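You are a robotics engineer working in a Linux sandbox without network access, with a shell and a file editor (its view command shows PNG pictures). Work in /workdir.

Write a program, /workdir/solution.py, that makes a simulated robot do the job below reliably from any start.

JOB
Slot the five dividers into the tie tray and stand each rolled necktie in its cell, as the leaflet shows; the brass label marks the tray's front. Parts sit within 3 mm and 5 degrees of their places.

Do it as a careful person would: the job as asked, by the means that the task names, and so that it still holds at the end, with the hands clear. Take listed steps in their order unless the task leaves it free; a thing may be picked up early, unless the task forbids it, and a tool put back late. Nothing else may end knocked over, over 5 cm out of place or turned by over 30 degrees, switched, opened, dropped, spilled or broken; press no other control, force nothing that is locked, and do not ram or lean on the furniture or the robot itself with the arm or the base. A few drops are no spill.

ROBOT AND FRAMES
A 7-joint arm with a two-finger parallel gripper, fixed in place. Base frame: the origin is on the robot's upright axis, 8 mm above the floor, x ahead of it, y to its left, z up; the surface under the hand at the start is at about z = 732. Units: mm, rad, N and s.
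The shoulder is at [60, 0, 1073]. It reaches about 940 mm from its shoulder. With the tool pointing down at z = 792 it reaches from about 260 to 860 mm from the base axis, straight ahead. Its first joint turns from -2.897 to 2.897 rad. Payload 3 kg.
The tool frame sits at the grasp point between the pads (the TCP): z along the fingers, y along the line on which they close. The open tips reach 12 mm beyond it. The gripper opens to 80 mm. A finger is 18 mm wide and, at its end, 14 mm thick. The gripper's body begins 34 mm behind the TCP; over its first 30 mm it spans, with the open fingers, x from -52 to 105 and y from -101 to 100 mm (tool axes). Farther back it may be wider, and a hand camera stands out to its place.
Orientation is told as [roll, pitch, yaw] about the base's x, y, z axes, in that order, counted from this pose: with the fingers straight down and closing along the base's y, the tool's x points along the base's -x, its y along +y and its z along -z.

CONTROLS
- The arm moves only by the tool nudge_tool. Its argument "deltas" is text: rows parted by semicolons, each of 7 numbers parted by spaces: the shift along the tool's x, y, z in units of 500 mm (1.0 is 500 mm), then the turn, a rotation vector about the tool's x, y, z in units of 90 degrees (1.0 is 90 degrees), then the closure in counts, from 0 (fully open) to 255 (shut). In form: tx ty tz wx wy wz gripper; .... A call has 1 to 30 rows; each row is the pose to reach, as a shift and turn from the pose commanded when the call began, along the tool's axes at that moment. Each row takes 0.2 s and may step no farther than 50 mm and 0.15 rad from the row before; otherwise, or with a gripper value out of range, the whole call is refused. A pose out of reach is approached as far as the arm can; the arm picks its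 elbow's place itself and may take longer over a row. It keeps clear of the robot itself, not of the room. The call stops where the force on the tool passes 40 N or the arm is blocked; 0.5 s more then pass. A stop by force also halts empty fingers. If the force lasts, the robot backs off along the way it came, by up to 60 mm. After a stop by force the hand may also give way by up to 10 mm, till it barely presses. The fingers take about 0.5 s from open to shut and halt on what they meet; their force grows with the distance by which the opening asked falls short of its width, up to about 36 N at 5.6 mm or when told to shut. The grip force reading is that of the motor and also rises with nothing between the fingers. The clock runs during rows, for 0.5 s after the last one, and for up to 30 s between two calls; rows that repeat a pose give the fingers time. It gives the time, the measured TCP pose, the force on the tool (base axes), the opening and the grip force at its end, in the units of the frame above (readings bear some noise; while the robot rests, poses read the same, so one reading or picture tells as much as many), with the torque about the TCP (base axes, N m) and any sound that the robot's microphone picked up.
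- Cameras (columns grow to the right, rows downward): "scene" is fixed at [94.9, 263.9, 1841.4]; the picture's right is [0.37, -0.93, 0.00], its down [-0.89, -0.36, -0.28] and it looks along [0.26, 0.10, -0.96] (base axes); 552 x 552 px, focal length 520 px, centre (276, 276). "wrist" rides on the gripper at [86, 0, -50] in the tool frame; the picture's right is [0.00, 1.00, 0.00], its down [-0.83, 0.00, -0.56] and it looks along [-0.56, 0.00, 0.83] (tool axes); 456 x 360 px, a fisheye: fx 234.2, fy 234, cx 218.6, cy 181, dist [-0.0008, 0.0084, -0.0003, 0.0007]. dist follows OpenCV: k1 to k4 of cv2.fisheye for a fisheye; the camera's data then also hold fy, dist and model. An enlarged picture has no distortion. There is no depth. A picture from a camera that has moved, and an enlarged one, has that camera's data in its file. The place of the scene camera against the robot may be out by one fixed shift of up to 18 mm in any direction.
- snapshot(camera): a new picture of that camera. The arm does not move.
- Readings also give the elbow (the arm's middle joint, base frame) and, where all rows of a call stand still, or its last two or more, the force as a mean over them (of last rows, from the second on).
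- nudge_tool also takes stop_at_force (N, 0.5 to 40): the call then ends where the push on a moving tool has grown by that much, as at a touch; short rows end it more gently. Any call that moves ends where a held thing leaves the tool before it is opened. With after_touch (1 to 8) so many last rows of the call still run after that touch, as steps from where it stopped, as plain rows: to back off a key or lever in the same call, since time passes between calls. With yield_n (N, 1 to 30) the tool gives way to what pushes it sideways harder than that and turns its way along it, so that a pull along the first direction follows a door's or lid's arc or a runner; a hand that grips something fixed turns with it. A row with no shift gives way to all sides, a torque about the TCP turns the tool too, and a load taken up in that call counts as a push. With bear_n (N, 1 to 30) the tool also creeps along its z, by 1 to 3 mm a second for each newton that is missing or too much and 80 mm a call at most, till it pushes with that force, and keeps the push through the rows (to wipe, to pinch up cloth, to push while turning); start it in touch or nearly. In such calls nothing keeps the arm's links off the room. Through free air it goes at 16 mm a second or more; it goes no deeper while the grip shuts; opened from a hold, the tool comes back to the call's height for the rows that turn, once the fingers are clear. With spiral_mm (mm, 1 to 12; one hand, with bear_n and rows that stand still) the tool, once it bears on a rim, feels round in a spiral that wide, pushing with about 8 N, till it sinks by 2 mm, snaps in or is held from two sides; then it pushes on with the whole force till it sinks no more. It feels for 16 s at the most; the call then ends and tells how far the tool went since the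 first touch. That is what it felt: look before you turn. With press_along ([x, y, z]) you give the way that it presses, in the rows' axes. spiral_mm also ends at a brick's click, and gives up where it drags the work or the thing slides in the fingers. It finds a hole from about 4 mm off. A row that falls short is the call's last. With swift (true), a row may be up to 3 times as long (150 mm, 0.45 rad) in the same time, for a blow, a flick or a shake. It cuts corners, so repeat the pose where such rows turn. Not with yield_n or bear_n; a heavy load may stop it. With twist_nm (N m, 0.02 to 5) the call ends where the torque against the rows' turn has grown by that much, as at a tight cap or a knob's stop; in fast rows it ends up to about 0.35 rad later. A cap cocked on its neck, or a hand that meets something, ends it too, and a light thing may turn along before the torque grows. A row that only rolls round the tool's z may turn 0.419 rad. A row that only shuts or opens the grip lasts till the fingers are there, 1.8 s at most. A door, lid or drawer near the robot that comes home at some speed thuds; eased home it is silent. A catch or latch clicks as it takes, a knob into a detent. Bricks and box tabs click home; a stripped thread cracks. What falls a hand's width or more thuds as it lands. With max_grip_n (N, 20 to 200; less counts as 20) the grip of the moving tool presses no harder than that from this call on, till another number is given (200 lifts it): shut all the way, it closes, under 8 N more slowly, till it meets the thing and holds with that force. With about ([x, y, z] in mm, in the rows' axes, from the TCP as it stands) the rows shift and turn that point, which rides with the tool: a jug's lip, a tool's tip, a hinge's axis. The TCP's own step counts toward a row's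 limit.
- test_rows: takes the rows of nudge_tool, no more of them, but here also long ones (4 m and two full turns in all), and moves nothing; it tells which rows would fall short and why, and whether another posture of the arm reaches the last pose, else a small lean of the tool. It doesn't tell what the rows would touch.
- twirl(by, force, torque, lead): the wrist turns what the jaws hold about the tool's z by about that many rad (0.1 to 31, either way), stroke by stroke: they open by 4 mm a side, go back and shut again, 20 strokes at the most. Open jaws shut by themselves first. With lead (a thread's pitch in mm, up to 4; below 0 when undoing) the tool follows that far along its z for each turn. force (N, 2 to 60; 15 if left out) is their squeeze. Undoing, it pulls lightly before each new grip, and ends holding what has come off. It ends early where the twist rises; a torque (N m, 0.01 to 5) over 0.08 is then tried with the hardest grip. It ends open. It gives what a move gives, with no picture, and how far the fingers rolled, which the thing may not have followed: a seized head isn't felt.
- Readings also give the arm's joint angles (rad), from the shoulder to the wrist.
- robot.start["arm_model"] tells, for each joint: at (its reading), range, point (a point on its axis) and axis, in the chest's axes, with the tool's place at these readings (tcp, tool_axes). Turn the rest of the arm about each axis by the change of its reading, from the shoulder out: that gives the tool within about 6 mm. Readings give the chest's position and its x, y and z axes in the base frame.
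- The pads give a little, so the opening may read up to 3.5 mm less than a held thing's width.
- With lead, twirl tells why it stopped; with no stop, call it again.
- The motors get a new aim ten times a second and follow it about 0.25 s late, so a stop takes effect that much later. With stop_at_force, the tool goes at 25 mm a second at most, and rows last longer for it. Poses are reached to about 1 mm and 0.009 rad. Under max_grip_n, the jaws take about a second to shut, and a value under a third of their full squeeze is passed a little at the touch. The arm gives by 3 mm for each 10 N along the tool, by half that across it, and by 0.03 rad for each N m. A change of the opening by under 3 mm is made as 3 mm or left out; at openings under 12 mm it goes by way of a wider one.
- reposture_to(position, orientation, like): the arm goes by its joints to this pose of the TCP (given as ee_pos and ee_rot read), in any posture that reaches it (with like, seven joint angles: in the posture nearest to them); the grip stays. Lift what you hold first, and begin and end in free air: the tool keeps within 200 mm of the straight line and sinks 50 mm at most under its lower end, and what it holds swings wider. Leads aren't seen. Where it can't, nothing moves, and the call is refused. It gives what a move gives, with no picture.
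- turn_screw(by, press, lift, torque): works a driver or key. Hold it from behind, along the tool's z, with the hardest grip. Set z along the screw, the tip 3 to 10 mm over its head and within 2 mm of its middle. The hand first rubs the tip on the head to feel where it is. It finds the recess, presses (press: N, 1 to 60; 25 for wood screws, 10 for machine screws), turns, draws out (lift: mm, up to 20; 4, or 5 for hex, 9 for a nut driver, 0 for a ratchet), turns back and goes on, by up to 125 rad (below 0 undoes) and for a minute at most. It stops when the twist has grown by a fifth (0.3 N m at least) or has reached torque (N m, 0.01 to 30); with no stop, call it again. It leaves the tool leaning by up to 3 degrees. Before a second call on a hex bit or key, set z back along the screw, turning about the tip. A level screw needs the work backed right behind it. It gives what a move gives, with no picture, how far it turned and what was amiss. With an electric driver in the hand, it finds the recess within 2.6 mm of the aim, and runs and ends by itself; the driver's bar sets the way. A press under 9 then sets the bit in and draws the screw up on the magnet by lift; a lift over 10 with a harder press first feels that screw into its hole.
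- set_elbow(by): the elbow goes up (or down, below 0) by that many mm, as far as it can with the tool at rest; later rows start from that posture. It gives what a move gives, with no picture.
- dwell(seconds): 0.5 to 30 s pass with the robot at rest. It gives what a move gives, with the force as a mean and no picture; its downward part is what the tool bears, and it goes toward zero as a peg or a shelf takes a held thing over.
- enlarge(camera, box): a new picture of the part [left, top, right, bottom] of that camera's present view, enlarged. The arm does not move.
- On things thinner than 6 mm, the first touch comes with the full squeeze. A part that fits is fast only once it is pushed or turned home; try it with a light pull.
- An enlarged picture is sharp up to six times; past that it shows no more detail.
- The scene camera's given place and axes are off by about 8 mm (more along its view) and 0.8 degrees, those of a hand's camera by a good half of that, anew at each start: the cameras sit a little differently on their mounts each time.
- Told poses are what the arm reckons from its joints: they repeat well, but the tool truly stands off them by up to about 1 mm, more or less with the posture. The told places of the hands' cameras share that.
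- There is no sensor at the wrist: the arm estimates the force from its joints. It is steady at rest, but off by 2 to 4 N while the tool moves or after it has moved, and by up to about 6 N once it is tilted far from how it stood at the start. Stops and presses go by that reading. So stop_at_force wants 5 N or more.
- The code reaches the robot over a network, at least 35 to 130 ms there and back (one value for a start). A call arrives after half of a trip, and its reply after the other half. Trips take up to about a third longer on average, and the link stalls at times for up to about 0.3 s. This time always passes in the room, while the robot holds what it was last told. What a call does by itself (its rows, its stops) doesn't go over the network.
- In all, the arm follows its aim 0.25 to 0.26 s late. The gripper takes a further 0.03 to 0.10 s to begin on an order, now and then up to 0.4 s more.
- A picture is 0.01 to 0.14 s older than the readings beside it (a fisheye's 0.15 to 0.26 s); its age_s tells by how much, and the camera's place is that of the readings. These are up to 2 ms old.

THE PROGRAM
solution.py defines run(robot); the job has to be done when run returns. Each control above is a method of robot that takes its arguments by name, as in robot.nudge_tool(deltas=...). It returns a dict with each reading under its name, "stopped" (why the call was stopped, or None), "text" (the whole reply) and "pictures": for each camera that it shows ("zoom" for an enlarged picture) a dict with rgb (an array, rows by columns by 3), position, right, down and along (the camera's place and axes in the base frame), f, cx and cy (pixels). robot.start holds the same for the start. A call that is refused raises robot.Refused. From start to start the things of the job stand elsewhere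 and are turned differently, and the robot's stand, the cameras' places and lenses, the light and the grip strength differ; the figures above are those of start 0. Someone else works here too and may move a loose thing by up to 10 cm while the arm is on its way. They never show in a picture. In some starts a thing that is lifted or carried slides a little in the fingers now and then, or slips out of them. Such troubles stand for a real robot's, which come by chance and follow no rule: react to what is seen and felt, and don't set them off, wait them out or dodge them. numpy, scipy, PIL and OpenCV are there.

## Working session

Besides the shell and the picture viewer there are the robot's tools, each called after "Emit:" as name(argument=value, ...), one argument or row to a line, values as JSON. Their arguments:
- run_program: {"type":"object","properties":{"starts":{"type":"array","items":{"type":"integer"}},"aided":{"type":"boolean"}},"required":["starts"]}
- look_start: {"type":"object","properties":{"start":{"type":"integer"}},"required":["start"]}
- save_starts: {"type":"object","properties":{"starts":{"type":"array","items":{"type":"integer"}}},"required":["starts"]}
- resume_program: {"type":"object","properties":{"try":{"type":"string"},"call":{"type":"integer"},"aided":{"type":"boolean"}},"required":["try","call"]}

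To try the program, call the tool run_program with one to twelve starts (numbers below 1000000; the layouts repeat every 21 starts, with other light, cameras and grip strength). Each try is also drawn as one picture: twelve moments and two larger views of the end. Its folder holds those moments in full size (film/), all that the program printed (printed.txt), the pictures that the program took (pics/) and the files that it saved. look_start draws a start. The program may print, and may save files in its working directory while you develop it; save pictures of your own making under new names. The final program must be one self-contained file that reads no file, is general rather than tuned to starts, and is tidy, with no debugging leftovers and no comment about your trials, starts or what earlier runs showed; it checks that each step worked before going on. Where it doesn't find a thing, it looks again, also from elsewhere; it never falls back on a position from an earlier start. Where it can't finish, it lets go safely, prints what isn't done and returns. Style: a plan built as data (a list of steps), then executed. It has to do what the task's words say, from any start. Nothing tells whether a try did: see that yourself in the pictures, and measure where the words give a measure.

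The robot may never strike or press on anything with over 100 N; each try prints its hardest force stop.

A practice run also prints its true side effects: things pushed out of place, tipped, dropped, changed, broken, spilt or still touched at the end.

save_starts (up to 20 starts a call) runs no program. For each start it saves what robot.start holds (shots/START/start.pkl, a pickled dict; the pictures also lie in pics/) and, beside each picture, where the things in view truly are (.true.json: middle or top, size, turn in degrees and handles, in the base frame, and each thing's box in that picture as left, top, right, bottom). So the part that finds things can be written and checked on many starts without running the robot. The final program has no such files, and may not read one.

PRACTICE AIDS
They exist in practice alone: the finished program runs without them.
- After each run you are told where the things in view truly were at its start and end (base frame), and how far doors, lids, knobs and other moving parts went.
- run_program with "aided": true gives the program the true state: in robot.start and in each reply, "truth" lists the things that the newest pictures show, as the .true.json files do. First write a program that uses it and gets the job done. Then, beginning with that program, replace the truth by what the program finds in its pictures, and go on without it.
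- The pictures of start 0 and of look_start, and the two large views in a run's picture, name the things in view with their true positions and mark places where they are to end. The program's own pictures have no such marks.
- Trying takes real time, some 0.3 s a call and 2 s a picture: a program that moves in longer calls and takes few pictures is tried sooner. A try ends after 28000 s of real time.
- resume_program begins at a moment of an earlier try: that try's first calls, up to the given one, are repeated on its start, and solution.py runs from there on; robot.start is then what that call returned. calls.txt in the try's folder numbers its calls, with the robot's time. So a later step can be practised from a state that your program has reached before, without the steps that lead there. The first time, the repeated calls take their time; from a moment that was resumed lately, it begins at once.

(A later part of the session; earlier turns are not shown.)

```bash
cd /workdir && cat dev/p6_bench.py
```

```text
# ---------------------------------------------------------------- knowing where things are

ROUGH_TABLE = 735.0                         # only for the first looks; the tray then gives the height
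HOVER = 135.0                               # height of the TCP over the table between two places
WIDE = [((-0.85, -0.95), (0.85, 0.75))]
SURVEY_STOPS = [(-0.4, 420), (-0.4, 700), (-0.85, 680), (-0.95, 420), (0.1, 380), (0.05, 700),
                (0.55, 680), (0.7, 400), (-0.2, 560), (-0.65, 560), (-1.3, 560)]
HALVES = [((-1.0, -0.75), (0.12, 0.37)), ((-0.12, -0.75), (1.0, 0.37))]

Sighting = collections.namedtuple("Sighting", "pose tint tail_is_sure")


class Bench:
    """Keeps track of the things on the table and moves the hand among them."""

    def __init__(self, robot):
        self.arm = Arm(robot)
        self.table = ROUGH_TABLE
        self.frames = {"table": np.eye(4), "loose": np.eye(4)}
        self.rests = {}                     # part -> (the frame that holds it or "hand", its pose there)
        self.last_seen = {}                 # part -> where it was when it went missing
        self.tints = {tie: tie.tint for tie in TIES}
        self.table_colour = None
        self.known_table = None             # the area within which things stood at first
        scene = robot.start["pictures"]["scene"]
        self.ahead = bearing(scene["position"] + np.multiply(
            scene["along"], (ROUGH_TABLE - scene["position"][2]) / scene["along"][2]))

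    def holder(self, part):
        return self.rests.get(part, [None])[0]

    def parts_in(self, holder):
        return [part for part in DIVIDERS + TIES if self.holder(part) == holder]

    @property
    def held(self):
        return next(iter(self.parts_in("hand")), None)

    def pose_of(self, part):
        holder, pose = self.rests[part]
        return (self.arm.pose if holder == "hand" else self.frames[holder]) @ pose

    def box_of(self, part):
        return part.box.at(self.pose_of(part))

    def lose(self, part):
        self.last_seen[part] = self.box_of(part).pose[:2, 3]
        del self.rests[part]

    def contents(self, holder, skip=()):
        return [part.box.at(self.rests[part][1]) for part in self.parts_in(holder) if part not in skip]

    def obstacles(self, *skip):
        boxes = []
        for name, frame in self.frames.items():
            shape = {"tray": WALLS, "rack": RACK, "leaflet": [LEAFLET]}.get(name, [])
            boxes += placed(([] if name in skip else shape) + self.contents(name, skip), frame)
        return boxes

    def screens(self, *skip):
        """Everything that may hide something from the camera."""
        return self.obstacles(*skip) + placed(self.contents("hand", skip), self.arm.pose)

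    def room(self, poses, opening, *skip):
        """For each pose, how far hand and wrist stay from the table and the things on it."""
        ground = Box((-2000, -2000, 0), (2000, 2000, self.table))
        floor = Box((-INNER[0], -INNER[1], 0), (*INNER, FLOOR), self.frames["tray"])
        wrists = np.array([wrist_of(pose)[2] for pose in poses]) - self.table - TIE_HEIGHT - WRIST_RADIUS
        return np.minimum(clearance(poses, hand_skin(round(opening)), self.obstacles(*skip) + [ground, floor]), wrists)

    # ------------------------------------------------------------ moving

    def route(self, goal):
        """A clear way to the goal, drawn in or raised where need be; None if there is none."""
        here, load = self.arm.aim, self.contents("hand")
        skin = np.concatenate([hand_skin(round(max(self.arm.width, self.arm.opening)))] + [box.skin(10) for box in load])
        obstacles = self.obstacles()
        ends = clearance([here, goal], skin, obstacles)
        if not in_reach(goal) or ends[1] < 3:
            return None
        for inward, upward in ((0, 0), (0, 30), (60, 0), (60, 40), (160, 50), (300, 200)):
            stops = [here]
            for end in (here, goal) if inward + upward else ():
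                polar = to_polar(end)
                polar[1:3] = max(polar[1] - inward, min(polar[1], 380)), polar[2] + upward
                stops.append(from_polar(*polar))
            poses = [pose for one, other in zip(stops, stops[1:] + [goal]) for pose in arc(one, other)]
            if (min(map(reach_left, poses)) > 0 and clearance(poses, skin, obstacles).min() > min(18, ends.min() - 2)
                    and self.arm.can_follow(poses)):
                return poses + [goal] * 2
        return None

    def try_travel(self, *goals):
        """Goes to the first of the goals that can be reached; False if there is none."""
        self.arm.raise_elbow()
        poses = next(filter(None, map(self.route, goals)), None)
        self.check_move(poses and self.arm.send(poses))
        return poses is not None

    def travel(self, *goals):
        if not self.try_travel(*goals):
            raise Trouble("there is no clear way for the hand")

    def move(self, *goals, **options):
        self.check_move(self.arm.line(*goals, **options))

    def check_move(self, stopped=None):
        if self.held and self.arm.width < 1.5:
            raise Trouble(f"the {self.held.name} has slipped out of the fingers")
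        if stopped:
            raise Trouble(f"the hand was stopped ({stopped})")

    def vantages(self, target, height, spins=(0.0,), lean=0.25, slant=0.2):
        """Hand poses from which the camera sees the target from that height, the best first."""
        for inward, spin in itertools.product((0, 50, 100, 160, -70), spins):
            heading = turn(z=bearing(target) + spin)
            hand = heading @ turn(y=lean) @ DOWN
            eye = target + apply(heading, [-height * np.tan(slant), 0, height + abs(inward) / 2])
            pose = shift(*eye - apply(hand, self.arm.mount[:3, 3]) - apply(turn(z=bearing(target)), [inward, 0, 0])) @ hand
            if in_reach(pose) and self.room([pose], FULL_OPEN)[0] > 20:
                yield pose

    # ------------------------------------------------------------ finding things

    def sweep(self, stops, windows=WIDE, height=335, lean=0.25):
        """Wide pictures from above everything, at pairs of bearing (from straight ahead) and radius."""
        for angle, radius in stops:
            if self.try_travel(from_polar(self.ahead + angle, radius, self.table + height, 0, lean)):
                for window in windows:
                    yield self.arm.window(*window)

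    def find_tray(self):
        for view in self.sweep([(0, 480), (0.3, 600), (-0.3, 600), (0.6, 450), (-0.6, 450)]):
            pose, _ = find_shape(view, WALLS, self.table, DARK)
            pose, _ = search_outline(view, WALLS, pose, (8, 8, 20, 0.03), (2, 2, 5, 0.015), DARK)
            pose, share = fit_outline([view], WALLS, pose, [5, 5, 10, 0, 0, 0.03], DARK)
            log("find tray", share, S(pose))  #dev
            if share > 0.6:
                self.frames["tray"], self.ahead = pose, bearing(pose[:3, 3])
                return
        raise Trouble("the tray was not found")

    def find_leaflet(self):
        guess = shift(*self.frames["tray"][:3, 3]) @ turn(z=self.ahead - np.pi / 2) @ shift(y=320)
        radius = to_polar(guess @ DOWN)[1] - 350
        for view in self.sweep([(angle, radius) for angle in (-0.1, -0.35, 0.15)], height=420, lean=-0.2):
            pose, contrast = find_leaflet(view, guess, 280, 0.96)
            log("find leaflet", contrast, S(inv(guess) @ pose)); keep("leaflet", view, pose)  #dev
            if contrast > 0.35:
                self.frames["leaflet"] = pose
                return
        raise Trouble("the leaflet was not found")

    def find_rack(self):
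        shape = RACK + self.contents("rack")
        for view in self.sweep([(0.5, 580), (0.8, 500), (0.2, 680), (-0.5, 580), (1.1, 580)]):
            pose, contrast = find_shape(view, shape, self.table, WARM, self.obstacles("rack", *DIVIDERS))
            pose, share = fit_outline([view], shape, pose, [5, 5, 0, 0, 0, 0.03], WARM)
            log("find rack", contrast, share, S(pose)); keep("rack", view, pose)  #dev
            if contrast > 0.22 and share > 0.55:
                self.frames["rack"] = pose
                return
        raise Trouble("the rack was not found")

    def calibrate_camera(self):
        tray, views = self.frames["tray"], []
        for spin, lean, height in ((-1.4, 0.25, 270), (0, 0, 230), (0, 0.55, 300), (1.5, 0.3, 270),
                                   (3.0, 0.45, 320), (3.0, 0.15, 280)):
            self.travel(*self.vantages(apply(tray, [0, 0, RIM]), height, [spin, 0.8 * spin], lean, 0.45 - lean))
            views.append(self.arm.look(Box((-160, -125, 0), (160, 125, RIM), tray).skin(80)))
        tray, correction, misfit = calibrate(views, tray)
        log("calibrate", misfit, S(correction), off(self, "tray", tray))  #dev
        if misfit > 2.5:
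            raise Trouble("the looks at the tray do not agree")
        self.frames["tray"], self.table, self.arm.correction = tray, tray[2, 3], correction

    def sight(self, name, span=0):
        """Measures anew where the tray or the rack stands, from where the hand is."""
        shape, tone = (TRAY, DARK) if name == "tray" else (RACK + self.contents("rack"), WARM)
        own = [] if name == "tray" else self.parts_in("rack")
        pose = self.frames[name]
        before = pose  #dev
        view = self.arm.look(Box((-165 - span, -135 - span, 0), (165 + span, 135 + span, RIM), pose).skin(60))
        screens = self.screens(name, *own)
        if span:
            pose, _ = search_outline(view, shape, pose, (span, span, 0, 0.7), (5, 5, 1, 0.05), tone, screens, 3.5)
        pose, contrast = search_outline(view, shape, pose, (12, 12, 0, 0.06), (2, 2, 1, 0.02), tone, screens)
        pose, share = fit_outline([view], shape, pose, [3, 3, 0, 0, 0, 0.02], tone, screens)
        log("sight", name, contrast, share, S(inv(before) @ pose), off(self, name, pose)); keep("sight" + name, view, pose)  #dev
        if contrast < 0.2 or share < 0.4:
            raise Trouble(f"the {name} is not where it was")
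        self.frames[name] = pose
        return view

    def find_again(self, name):
        """Looks from higher up, all round the place where the tray or the rack stood."""
        for height, spin in ((330, 0), (380, 1.0), (380, -1.0)):
            try:
                self.travel(*self.vantages(self.frames[name][:3, 3], height, [spin], 0.45, 0.1))
                self.sight(name, 125)
                return self.sight(name)
            except Trouble:
                continue
        raise Trouble(f"the {name} was not found again")

    def find_front(self):
        """Turns the tray's frame so that the brass label lies at -y."""
        tray = self.frames["tray"]
        for side in sorted((tray, tray @ turn(z=np.pi)), key=lambda side: norm(apply(side, [0, -100, 0]) - SHOULDER)):
            facing = wrap(yaw_of(side) + np.pi / 2 - self.ahead)
            self.frames["tray"] = side
            self.travel(*self.vantages(apply(side, [0, -108, 20]), 230, [facing, 0.7 * facing], 0.0, 0.5))
            view = self.sight("tray")
            wall = np.stack(np.meshgrid(np.arange(-90, 91, 3), [-108.5], np.arange(12, 27, 2)), -1)[0]
            points = apply(self.frames["tray"], wall)
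            green, clear = logs(view.sample(view.project(points)))[..., 1], view.shows(points, self.screens())
            label, wood = green[clear & (np.abs(wall[..., 0]) < 28)], green[clear & (np.abs(wall[..., 0]) > 45)]
            if min(len(label), len(wood)) > 40:
                log("label", np.median(label) - np.median(wood), len(label), len(wood))  #dev
                if np.median(label) - np.median(wood) < 0.3:
                    self.frames["tray"] = self.frames["tray"] @ turn(z=np.pi)
                return
        raise Trouble("the brass label was not seen")

    def sight_end(self, divider, pose, span, height, **options):
        """Corrects a standing divider's pose along its length, by a look from straight above its end."""
        end = pose @ shift(-divider.length / 2, 0, DIVIDER_HEIGHT)
        self.move(end @ shift(self.arm.camera[0, 3], 0, height) @ DOWN, **options)
        view = self.arm.look(apply(end, square_grid(span + 10, span + 10)))
        found, contrast = find_end(view, end, span)
        log("end", contrast, S(inv(end) @ found), off(self, divider, pose @ shift((inv(end) @ found)[0, 3]))); keep("end", view, end, found)  #dev
        if contrast < 0.1:
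            self.lose(divider)
            raise Trouble(f"the {divider.name} is not where it was")
        self.tints.setdefault(divider, logs(view.flatten(found @ shift(6), 1, 0.5)[0].mean((0, 1))) - self.table_colour)
        return pose @ shift((inv(end) @ found)[0, 3])

    def examine_tie(self, pose, span=14.0):
        """A close look at the end of a tie that faces the camera; None if there is no tie near that pose."""
        eye = (self.arm.pose @ self.arm.camera)[:3, 3]
        face = max((pose, pose @ shift(z=-TIE_HEIGHT) @ turn(x=np.pi)), key=lambda end: apply(inv(end), eye)[2])
        view = self.arm.look(apply(face, square_grid(span + 26, span + 26)))
        (top, match), (bottom, mirrored) = (search_spiral(view, face @ turn(x=flip), span) for flip in (0, np.pi))
        if max(match, mirrored) < 0.5:
            log("  no tie at", face[:3, 3], match, mirrored); keep("notie", view, face)  #dev
            return None
        end, share, tail_shows = fit_spiral(view, top if match > mirrored else bottom, [5, 5, 0.5, 0, 0])
        eye_height, end_height = apply(inv(face), [view.eye, end[:3, 3]])[:, 2]
        end[:3, 3] = view.eye + (end[:3, 3] - view.eye) * eye_height / (eye_height - end_height)
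        log("  tie", match, mirrored, share, tail_shows, off(self, "tie", end))  #dev
        return Sighting(end if match > mirrored else end @ shift(z=TIE_HEIGHT),
                        logs(top_colour(view, end)) - self.table_colour, tail_shows and apply(inv(end), view.eye)[1] > 0)

    def new_ties(self, view, known):
        """Sightings of the ties that stand on the table in a picture, apart from those at known poses."""
        hidden = self.screens(*self.parts_in("table")) + [Box((-142, -108, 0), (142, 108, 70), self.frames["tray"])]
        spots = [shift(*spot) for spot in spot_ties(view, self.table + TIE_HEIGHT, hidden)
                 if all(norm(spot[:2] - pose[:2, 3]) > 12 for pose in known)]
        return [found for found in map(self.examine_tie, spots)
                if found and all(norm((found.pose - pose)[:2, 3]) > 12 for pose in known)]

    def find_ties(self):
        """Finds the ties that stand on the table and tells them apart by colour."""
        for tie in self.parts_in("table"):
            self.lose(tie)
        wanted, found = [tie for tie in TIES if tie not in self.rests], []
        for view in self.sweep(SURVEY_STOPS if wanted else [], HALVES):
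            if self.table_colour is None:
                self.table_colour = logs(np.median(view.rgb[100:-100], axis=(0, 1)))
            found += self.new_ties(view, [sighting.pose for sighting in found])
            if len(found) >= len(wanted):
                break
        if not found:
            return
        differences = np.array([[sighting.tint - self.tints[tie] for tie in wanted] for sighting in found])
        cast = np.zeros(3)
        for _ in range(3):
            rows, columns = optimize.linear_sum_assignment(norm(differences - cast) ** 2)
            cast = np.median(differences[rows, columns], axis=0) * (len(rows) > 4)
        for row, column in zip(rows, columns):
            self.rests[wanted[column]], self.tints[wanted[column]] = ("table", found[row].pose), found[row].tint
            log("TINT", wanted[column].name, found[row][1], found[row][1] - cast, off(self, wanted[column], found[row][0]))  #dev

    def look_round(self, region):
        """Pictures of a region from above and from all sides that the arm can get to."""
        middle, views = region.pose[:3, 3], []
        for spin, lean, slant in ((0, 0.5, 0.05), (-1.4, 0.1, 0.5), (0, 0.1, 0.55), (1.5, 0.1, 0.5), (2.9, 0.1, 0.45)):
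            if self.try_travel(*self.vantages(middle, 290, [spin, 0.8 * spin], lean, slant)):
                views.append(self.arm.look(region.skin(100)))
        return views

    def spot_stray(self, part, middle, span):
        """The pose of a part that lies anyhow within a span round a point, or None."""
        middle = np.r_[middle, self.table]
        views = self.look_round(Box((-span, -span, 0), (span, span, 50), shift(*middle)))
        colour, others = self.tints[part] + self.table_colour, self.obstacles()
        keep("stray", part.name, colour, middle, span, [(type(b).__name__, b.half, b.pose) for b in others], dict(self.frames), STATE["truth"], *views)  #dev
        if len(views) < 2:
            return None
        if part in TIES:
            pose, score = find_fallen_tie(views, part, colour, middle, span, others)
        else:
            slots = self.frames["rack"] @ part.in_rack, self.frames["tray"] @ part.in_tray
            pose, score = find_fallen_divider(views, part, colour, self.table, others, slots)
        log("stray", part.name, len(views), score, S(pose), off(self, part, pose))  #dev
        return pose if score > 0.25 else None

    def find_stray(self, part):
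        """Looks for a part where it was last seen and then all over the table, and takes a closer look at it."""
        places = [from_polar(self.ahead + angle, radius, 0)[:2, 3] for angle, radius in SURVEY_STOPS[:8]]
        last = self.last_seen.get(part, places[0])
        for place in [last] + sorted(places, key=lambda place: norm(place - last)):
            pose = self.spot_stray(part, place, 200)
            if pose is not None:
                pose = self.spot_stray(part, (pose @ part.box.pose)[:2, 3], 0.7 * part.box.half.max() + 35)
            if pose is not None:
                self.rests[part] = self.settle(part, pose)
                return
        raise Trouble(f"the {part.name} was not found")

    def settle(self, part, pose):
        """What holds a part that was found in a pose, and its pose there."""
        middle = (pose @ part.box.pose)[:3, 3]
        if part in DIVIDERS:
            for holder, slot, play in (("tray", part.in_tray, 1.8), ("rack", part.in_rack, 5)):
                if part.box.at(self.frames[holder] @ slot).distance(part.box.at(pose).skin(300)).max() < play and pose[2, 2] > 0:
                    return holder, slot
            flat = shift(*middle) @ turn(z=yaw_of(pose)) @ turn(x=np.sign(pose[2, 1]) * np.pi / 2) @ inv(part.box.pose)
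            for level in self.table + 2 + np.array([0, FLOOR, RIM]):
                if abs(middle[2] - level) < 2.5 and abs(pose[2, 0]) < 0.015 and abs(pose[2, 2]) < 0.2:
                    return "loose", shift(z=level - middle[2]) @ flat
        elif pose[2, 2] > 0.97:
            in_tray = (np.abs(apply(inv(self.frames["tray"]), middle)[:2]) < INNER).all()
            top = self.table + FLOOR * in_tray + TIE_HEIGHT
            if abs(pose[2, 3] - top) < 7:
                return "loose" if in_tray else "table", shift(*middle[:2], top)
        return "loose", pose
```

```bash
cd /workdir && cat dev/p5_things.py dev/p5b_strays.py dev/devtail.py
```

```text
# ---------------------------------------------------------------- the leaflet

LEAFLET_FACE = shift(z=133) @ turn(x=np.pi / 3)
LEAFLET = Box((-214, -154, -25), (214, 154, 2), LEAFLET_FACE)


def leaflet_probes():
    """Pairs of white paper and darker points: across the leaflet's border and its three dark drawings."""
    light, dark = [], []
    for x, y, half_x, half_y, way in ((0, 0, 213, 152, -1), (154, -88, 46, 36, 1), (52, -82, 30, 22, 1),
                                      (-154, 35, 34, 20, 1)):
        depth = way * (4 if half_x > 40 else 13)
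        for share, side in itertools.product(np.linspace(-0.8, 0.8, 9 if way < 0 else 3), (-1, 1)):
            for probes, step in ((light, depth), (dark, -way * 6)):
                probes += [(x + share * half_x, y + side * (half_y + step), 0),
                           (x + side * (half_x + step), y + share * half_y, 0)]
    return apply(LEAFLET_FACE, light + dark)


def find_leaflet(view, guess, span, swing):
    image = 2 * logs(view.rgb).mean(2)
    pixel = view.f / norm(guess[:3, 3] - view.eye)
    pose, _ = search_probes(view, 2 * blur(image, 6 * pixel), leaflet_probes(), guess,
                            (span, span, 0, swing), (10, 10, 1, 0.06))
    return search_probes(view, blur(image, 2 * pixel), leaflet_probes(), pose, (16, 16, 0, 0.06), (2, 2, 1, 0.015))


# ---------------------------------------------------------------- a divider's upper edge, seen from close by

def find_end(view, end, span):
    """Moves a frame on the end of a divider's upper edge (x along the edge) to where that end is seen."""
    probes = [probe for out in (-0.6, 0.6) for mark in np.linspace(-1, 1, 8) for side in (-1, 1)
              for probe in ((6 + 4 * mark, side * (2 + out), 0), (-out, mark, 0), (-out, mark, 0), (-out, mark, 0))]
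    image = blur(logs(view.rgb) @ (WARM / 2 + 0.3), 0.4 * view.f / norm(end[:3, 3] - view.eye))
    return search_probes(view, image, probes, end, (span, 7, 0, 0), (0.25, 0.25, 1, 1), 2)


def edge_profile(view, spot, lower=0.0):
    """The pattern of edges across a divider's upper edge, supposing it lay lower than a frame on it."""
    eye = apply(inv(spot), view.eye)
    strip = np.stack(np.meshgrid(np.linspace(-3, 3, 25), np.linspace(-3.5, 3.5, 281), 0), -1)[:, :, 0]
    colours = view.sample(view.project(apply(spot, strip - lower * eye / eye[2]))).mean(1)
    change = np.sqrt(norm(ndimage.gaussian_filter1d(logs(colours), 2, axis=0, order=1)))
    return unit(change - change.mean())


def divider_has_slid(before, after, spot):
    """Compares two pictures of a spot (in the tool frame) on a held divider, by how wide its edge looks."""
    depths = np.arange(-10, 16, 0.5)
    matches = np.dot([edge_profile(after, after.tool @ spot, depth) for depth in depths],
                     edge_profile(before, before.tool @ spot))
    log("  slid?", depths[matches.argmax()], matches.max())  #dev
    return abs(depths[matches.argmax()]) > 3 or matches.max() < 0.3


# ---------------------------------------------------------------- the ties (a tie's frame lies on its top)

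PITCH = 5.56                                # of the roll's spiral, whose tail points along -x


def seam_radius(angle):
    return 0.55 + PITCH * angle / (2 * np.pi)


def spiral_pattern(grid):
    """How a tie's top is shaded: dark in the seam and in the middle."""
    radius = norm(grid[..., :2])
    turns = (radius - seam_radius(np.arctan2(grid[..., 1], grid[..., 0]) % (2 * np.pi))) / PITCH
    shade = np.where(turns < 0, 1, np.exp(-0.5 * ((turns - np.round(turns)) * PITCH / 0.6) ** 2))
    return ((blur(shade, 4) - shade) * (radius < 19)).astype(np.float32)


SPIRAL_YAWS = np.arange(24) * np.pi / 12
SPIRALS = [spiral_pattern(apply(turn(z=-yaw), square_grid(19, 0.5))) for yaw in SPIRAL_YAWS]


def shade_of(rgb):
    return np.log(rgb.max(-1) - 0.3 * rgb.min(-1) + 8).astype(np.float32)


def detail_of(view, frame, half):
    colours, valid, points = view.flatten(frame, half, 0.5)
    shade = shade_of(colours)
    return np.clip(blur(shade, 0.8) - blur(shade, 4), -0.15, 0.08) * valid, points


def tie_has_slid(before, after, top):
    """Compares two pictures of a held tie's top (in the tool frame)."""
    one, other = (unit(detail_of(view, view.tool @ top, 14)[0].ravel()) for view in (before, after))
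    log("  slid?", one @ other)  #dev
    return one @ other < 0.3


def search_spiral(view, frame, span):
    """The tie top that matches best in the xy plane of a frame, and the correlation."""
    detail, points = detail_of(view, frame, span + 19)
    power = cv2.matchTemplate(detail ** 2, np.float32(SPIRALS[0] != 0), cv2.TM_CCORR)
    scores = np.array([cv2.matchTemplate(detail, pattern / np.linalg.norm(pattern), cv2.TM_CCORR)
                       for pattern in SPIRALS]) / np.sqrt(np.maximum(power, 0) + 0.1)
    yaw, row, column = np.unravel_index(scores.argmax(), scores.shape)
    return shift(*points[row + 38, column + 38] - frame[:3, 3]) @ frame @ turn(z=SPIRAL_YAWS[yaw]), scores.max()


def top_colour(view, top):
    colours, valid, points = view.flatten(top, 18, 1.0)
    radius = norm(points - top[:3, 3])
    return np.median(colours[(radius > 8) & (radius < 18)], axis=0)


def seam_points(angles, beyond=0.0):
    radii = seam_radius(angles) + beyond
    return np.stack([radii * np.cos(angles), radii * np.sin(angles), 0 * radii], -1)


def measure_seam(view, top, reach):
    """How far outward the seam is seen from where a tie top would have it."""
    angles = np.linspace(2.2 * np.pi, 6.9 * np.pi, 100)
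    points = apply(top, seam_points(angles))
    along = unit(apply(top, seam_points(angles + 0.01)) - points)
    out = np.cross(along, top[:3, 2])
    offsets = np.linspace(-reach, reach, 49)
    probes = points[:, None] + offsets[:, None] * out[:, None]
    colours = np.mean([view.sample(view.project(probes + side * along[:, None])) for side in (-0.4, 0, 0.4)], axis=0)
    dips = ndimage.gaussian_filter1d(shade_of(colours), 4, axis=1, order=2, mode="nearest", truncate=8)
    pixel = 1 / norm(view.project(points + out) - view.project(points))
    across = np.cross(along, points - view.eye)
    found = points, across / (across * out).sum(1, keepdims=True), offsets[dips.argmax(1)], np.hypot(0.3 * pixel, 0.08)
    return [part[view.shows(points)] for part in found]


def measure_tail(view, top):
    """The angle by which the tail's end lies ahead of where a tie top would have it, or None."""
    angles = np.linspace(-0.39, 0.39, 105)
    probes = apply(top, seam_points(7 * np.pi + angles, np.linspace(1.5, 3.9, 9)[:, None]))
    change = norm(ndimage.gaussian_filter1d(logs(view.sample(view.project(probes)).mean(0)), 1.5, axis=0, order=1))
    edges = ((change > max(0.022, 4 * np.median(change[:40]), 0.3 * change.max()))
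             & (change == ndimage.maximum_filter1d(change, 9)))
    return angles[edges.argmax()] if edges.any() and view.shows(probes[:, 40:65]).all() else None


def fit_spiral(view, top, freedom):
    """The pose of a tie top near the given one, the share of its seam that fits, and whether its tail shows."""
    for reach in (2.5, 1.5, 1.5):
        top, share = fit_pose(lambda guess, span: [measure_seam(view, guess, span)], top, [*freedom, 0], [reach])
        tail = measure_tail(view, top)
        top = top @ turn(z=tail or 0.0)
    return top, share, tail is not None


def spot_ties(view, level, others=()):
    """Points on a level where the picture shows a dark middle in an even disc."""
    middle = view.on_level(np.full(2, len(view.rgb) / 2), level)
    colours, valid, points = view.flatten(shift(*middle), 360, 1.5)
    image = logs(colours).astype(np.float32)
    radius = norm(square_grid(30, 1.5))
    ring = np.float32((radius > 8) & (radius < 18))
    mean = cv2.filter2D(image, -1, ring / ring.sum())
    spread = np.sqrt(np.maximum(cv2.filter2D(blur(image, 1) ** 2, -1, ring / ring.sum()) - mean ** 2, 0).mean(2))
    shade = shade_of(colours)
    dip = cv2.erode(blur(shade, 1.2), np.uint8((radius > 9) & (radius < 17))) - blur(shade, 1.2)
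    scores = np.where(valid, dip - spread, -1)
    found = [points[row, column] for row, column in peaks(scores, 27, 25) if scores[row, column] > 0.08]
    return [point for point in found if view.shows(point[None], others)[0]]


# ---------------------------------------------------------------- parts that have fallen, in any pose

def likeness(colours, colour):
    """How well log colours fit a thing's own, in light or shade."""
    gap = colours - colour
    light = gap.mean(-1)
    hue_spread = 0.12 + 0.2 * norm(colour - colour.mean())
    return np.exp(-0.5 * ((norm(gap - light[..., None]) / hue_spread) ** 2 + (light / 0.7) ** 2))


def border_score(view, inner, outer, colour):
    """For rows of point pairs: how surely the inner ones lie on a thing of that colour and the outer ones beside it."""
    inner, outer = view.project(inner), view.project(outer)
    own, beside = view.sample(inner, view.soft), view.sample(outer, view.soft)
    return (likeness(own, colour) * np.tanh(3 * norm(own - beside)) * view.inside(inner) * view.inside(outer)).mean(1)


def tie_score(views, centres, axes, colour, within, beyond):
    """Scores guesses at a tie by points so far within and beyond its outline."""
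    angles = np.r_[(np.arange(16) + 0.5) * np.pi / 8, [0, np.pi] * 3][:, None]
    heights = np.r_[np.sign(np.sin(angles[:16, 0])), np.repeat([-0.6, 0, 0.6], 2)][:, None] * TIE_HEIGHT / 2
    centres, axes, score = centres[:, None], axes[:, None], 0
    for view in views:
        ray = unit(centres - view.eye)
        side = unit(np.cross(axes, ray))
        out = np.cos(angles) * side + np.sin(angles) * np.cross(ray, side)
        border = centres + heights * axes + 23 * unit(out - (out * axes).sum(-1, keepdims=True) * axes)
        score += border_score(view, border - within * out, border + beyond * out, colour)
    return score / len(views)


def find_fallen_tie(views, tie, colour, middle, span, others):
    """The likeliest pose of a tie within a span round a point of the table, either end up, and its score."""
    grid = (square_grid(span, 8)[:, :, None] + np.outer(np.arange(24, 100, 8), [0, 0, 1]) + middle).reshape(-1, 3)
    grid = grid[np.min([box.distance(grid) for box in others], axis=0) > 17]
    scores = sum(tie_score([view], grid, unit(grid - view.eye + 1), colour, 2, 20) for view in views)
    chance, best = np.random.default_rng(0), (np.eye(4), 0.0)
    for _ in range(5):
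        start = grid[scores.argmax()]
        scores[norm(grid - start) < 30] = 0
        centres, axes = np.tile(start, (40, 1)), np.zeros((40, 3))
        for spread, swing, depth in ((7, 1, 7), (4, 0.25, 6), (3, 0.15, 5), (2, 0.1, 4), (1.5, 0.06, 3), (1, 0.04, 3)):
            centres = np.repeat(centres, 50, 0) + spread * chance.normal(size=(2000, 3))
            axes = unit(np.repeat(axes, 50, 0) + swing * chance.normal(size=(2000, 3)))
            free = np.min([box.distance(centres) for box in others] + [centres[:, 2] - middle[2]], axis=0) > 21
            fits = tie_score(views, centres, axes, colour, depth, depth) * free
            centres, axes = centres[np.argsort(-fits)[:40]], axes[np.argsort(-fits)[:40]]
        axis = np.linalg.svd(axes)[2][0]
        upright = turn(*Rotation.align_vectors([axis * np.sign(axis[2])], [[0, 0, 1]])[0].as_rotvec())
        log("   tie guess", start, centres.mean(0), axis, fits.max())  #dev
        if fits.max() > best[1]:
            best = shift(*centres.mean(0)) @ upright @ inv(tie.box.pose), fits.max()
    return best


def straight_edges(views, colour, table):
    """Long edges of that colour in the first view, placed in space by the other views; the surest first."""
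    top, found = views[0], []
    heights = table + np.array(list(itertools.product(np.arange(1, 85, 1.5), repeat=2)))
    shares = np.linspace(0.05, 0.95, 10)[:, None]
    for tone in (np.full(3, 0.6), WARM):
        image = np.clip(128 + 70 * (top.soft - colour) @ tone, 0, 255).astype(np.uint8)
        segments = cv2.createLineSegmentDetector().detect(image)[0]
        for pixels in [] if segments is None else segments.reshape(-1, 2, 2):
            ends = top.on_level(pixels, heights[..., None])
            ends = ends[np.abs(unit(ends[:, 1] - ends[:, 0])[:, 2]) < 0.6]
            points = ends[:, :1] + shares * (ends[:, 1:] - ends[:, :1])
            for side in (-2, 2) if norm(ends[0, 1] - ends[0, 0]) > 40 else ():
                out = side * unit(np.cross(ends[:, 1:] - ends[:, :1], [0, 0, 1]))
                if border_score(top, (points - out)[:1], (points + out)[:1], colour)[0] > 0.2:
                    scores = sum(border_score(view, points - out, points + out, colour) for view in views)
                    found.append((scores.max(), ends[scores.argmax()]))
    return [ends for _, ends in sorted(found, key=lambda edge: -edge[0])]


def divider_score(views, divider, poses, colour, depth):
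    half, poses = divider.length / 2, np.array(poses)
    inner, outer = (np.array([(x, 0, z) for x in np.linspace(8 - half, half - 8, 12) for z in (-out, 32 + out)]
                             + [(side * (half + out), 0, z) for side in (-1, 1) for z in (6, 13, 19, 26)])
                    @ poses[:, :3, :3].transpose(0, 2, 1) + poses[:, None, :3, 3] for out in (-depth, depth))
    return np.mean([border_score(view, inner, outer, colour) for view in views], axis=0)


def outline_score(views, box, colour, others):
    """Like border_score, for as much of a box's outline as the other things leave in sight."""
    total, seen = 0.0, 0
    for view in views:
        points, _, out = visible_outline(view, [box], others, 2, 6.0)
        if len(points):
            total += len(points) * border_score(view, (points - 1.5 * out)[None], (points + 1.5 * out)[None], colour)[0]
            seen += len(points)
    return total / max(seen, 25 * len(views))


def find_fallen_divider(views, divider, colour, table, others, slots):
    """The likeliest pose of a divider, lying anyhow or standing in one of the slots, and its score."""
    guesses = [(1.0, slot) for slot in slots]
    edges = [ends for ends in straight_edges(views, colour, table)
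             if min(box.distance(np.linspace(*ends, 5)[1:4]).max() for box in others) > 1.5]
    for first, last in edges[:16]:
        frame = shift(*(first + last) / 2) @ turn(*Rotation.align_vectors([last - first], [[1, 0, 0]])[0].as_rotvec())
        play = abs(divider.length - norm(last - first)) / 2 + 4
        rolls = [frame @ turn(x=roll) for roll in np.arange(0, 2 * np.pi, 0.1)]
        poses = np.concatenate([rolls @ shift(x, y) for x in np.arange(-play, play, 4) for y in (-2, 2)])
        scores = divider_score(views, divider, poses, colour, 3)
        guesses.append((scores.max(), poses[scores.argmax()]))
    best, core = (np.eye(4), 0.0), divider.box.skin(8) * [1, 0, 1]
    for rough, pose in sorted(guesses, key=lambda guess: -guess[0])[:8]:
        pose, share = fit_outline(views, [divider.box], pose, [5, 5, 5, 0.2, 0.05, 0.05], None, others)
        score = outline_score(views, divider.box.at(pose), colour, others)
        buried = np.min([box.distance(apply(pose, core)) for box in others], axis=0) < 0
        log("   divider guess", S(pose), rough, share, score, buried.mean())  #dev
        if score > best[1] and buried.mean() < 0.2:
            best = pose, score
    notches = np.array(divider.notches)[:, None] + np.outer([-4, 0, 4], [0, 0, 1])
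    ways = [best[0], best[0] @ shift(z=DIVIDER_HEIGHT) @ turn(x=np.pi)]
    cuts = [np.mean([border_score(view, apply(way, notches + [x, 0, 0]), apply(way, notches), colour)
                     * view.shows(apply(way, divider.notches), others) for view in views for x in (-7, 7)])
            + 0.05 * way[2, 2] for way in ways]
    log("   notches", cuts)  #dev
    return ways[np.argmax(cuts)], best[1]




import pickle, time
np.set_printoptions(precision=2, suppress=True, linewidth=200)
KEPT = []; STATE = {"truth": None, "calls": 0, "t0": time.time()}
def S(p): return (pose_step(p) * [1, 1, 1, 57.3, 57.3, 57.3]).round(1)
def log(*a):
    print(f"[{STATE['calls']}]", *[round(float(x), 2) if isinstance(x, (float, np.floating)) else x for x in a], file=open("log.txt", "a"))
def keep(*k):
    KEPT.append(tuple({a: b for a, b in x.__dict__.items() if a != "soft"} | {"blinds": [(b.half, b.pose) for b in x.blinds], "rgb": x.rgb.astype(np.uint8), "call": STATE["calls"]} if isinstance(x, View) else x for x in k))
def truth(job, part, near=None):
    T = STATE["truth"]
    if not T: return None
    key = part if isinstance(part, str) else ("necktie" if "tie" in part.name else " ".join(part.name.split()[1:]))
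    key = {"tie": "necktie"}.get(key, key)
    if near is None: near = job.pose_of(part)[:3, 3]
    T = [t for t in T if key in t["name"]]
    return min(T, key=lambda t: norm(np.array(t["centre"]) - near)) if T else None
def off(job, part, pose):
    name = part if isinstance(part, str) else part.name
    mid = apply(pose, [0, -1, 19] if name == "tray" else [0, 0, -30] if "tie" in name else [0, 0, 16])
    t = truth(job, part, mid)
    if not t or norm(mid - t["centre"]) > 45: return "-"
    a = wrap(yaw_of(pose) - np.radians(t["yaw"]))
    if "divider" in name: a = wrap(2 * a) / 2
    return f"ERR{(mid - t['centre']).round(1)} {np.degrees(a):.1f} tilt {t.get('tilt')}"
FAULT = {"Divider": 0, "Tie": 0, "slide": 0, "left": 99, "way": (25, 420)}; RNG = np.random.default_rng()
def save_state(job):
    names = lambda d: {k.name: v for k, v in d.items()}
    d = {k: v for k, v in job.__dict__.items() if k not in ("arm", "rests", "tints", "last_seen", "grip_views", "known_table")}
    arm = {k: v for k, v in job.arm.__dict__.items() if k not in ("robot",)}
    arm["lens"] = dict(arm["lens"], rgb=np.zeros_like(arm["lens"]["rgb"])); arm["reading"] = {k: v for k, v in arm["reading"].items() if k not in ("pictures", "truth")}
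    pickle.dump((d, arm, names(job.rests), names(job.tints), names(job.last_seen), job.known_table.points), open(f"state{STATE['calls']}.pkl", "wb"))
def load_state(robot, blob):
    import base64, zlib
    d, arm, rests, tints, seen, points = pickle.loads(zlib.decompress(base64.b64decode(blob)))
    parts = {p.name: p for p in DIVIDERS + TIES}; back = lambda d: {parts[k]: v for k, v in d.items()}
    job = Job.__new__(Job); job.__dict__.update(d, rests=back(rests), tints=back(tints), last_seen=back(seen), grip_views=[], known_table=spatial.Delaunay(points))
    job.arm = Arm.__new__(Arm); job.arm.__dict__.update(arm, robot=robot); STATE["job"] = job
    return job
def maybe_slide(job):
    part = job.held; first = part not in STATE.setdefault("taken", set()); STATE["taken"].add(part)
    STATE["drop"] = RNG.uniform(*FAULT["way"]) if first and FAULT["left"] > 0 and RNG.random() < FAULT[type(part).__name__] else None
    if first and RNG.random() < FAULT["slide"]:
        step = step_pose([RNG.uniform(-3, 3), 0, -RNG.uniform(1, 8), 0, RNG.uniform(-.06, .06), 0]); log("INJECT slide", S(step))
        job.arm.jaws(job.arm.width + 10); job.move(job.arm.aim @ step, pace=3); job.arm.jaws(0)
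class Spy:
    def __init__(self, robot): self.r = robot; self.start = robot.start; self.Refused = robot.Refused
    def __getattr__(self, name):
        def call(**k):
            dropped = False
            if name == "nudge_tool" and STATE.get("drop") and STATE["job"].held:
                rows = np.array([r.split() for r in k["deltas"].split(";")], float)
                way = np.cumsum(norm(np.diff(np.vstack([[0, 0, 0], rows[:, :3] * 500]), axis=0))); STATE["drop"], at = STATE["drop"] - way[-1], np.argmax(way > STATE["drop"])
                if STATE["drop"] <= 0:
                    rows = np.vstack([rows[:min(at + 2, 25)], np.tile(rows[min(at + 1, len(rows) - 1, 24)], (5, 1))]); rows[at:-3, 6] = round(255 * (1 - (STATE["job"].arm.width + 9) / 80))
                    k = {"deltas": "; ".join(" ".join(f"{v:.7f}" for v in r[:6]) + f" {int(r[6])}" for r in rows)}; dropped = True; STATE["drop"] = None; FAULT["left"] -= 1
            t = time.time(); out = getattr(self.r, name)(**k); STATE["calls"] += 1; STATE.setdefault("T", {}).setdefault(name, []).append(time.time() - t)
            if dropped: out["stopped"] = "INJECTED"
            if out.get("truth"): STATE["truth"] = out["truth"]
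            if out.get("stopped") or any(w in out["text"] for w in ("thud", "click", "sound")): log("!!", name, out.get("ee_pos"), out.get("ft_force"), str(out.get("stopped"))[:70], "thud" * ("thud" in out["text"]))
            return out
        return call
_run = run
def run(robot):
    try: _run(Spy(robot))
    finally:
        log("real", time.time() - STATE["t0"], "cpu", time.process_time(), {k: (len(v), round(sum(v))) for k, v in STATE["T"].items()})
        pickle.dump(KEPT, open("data.pkl", "wb"))
```

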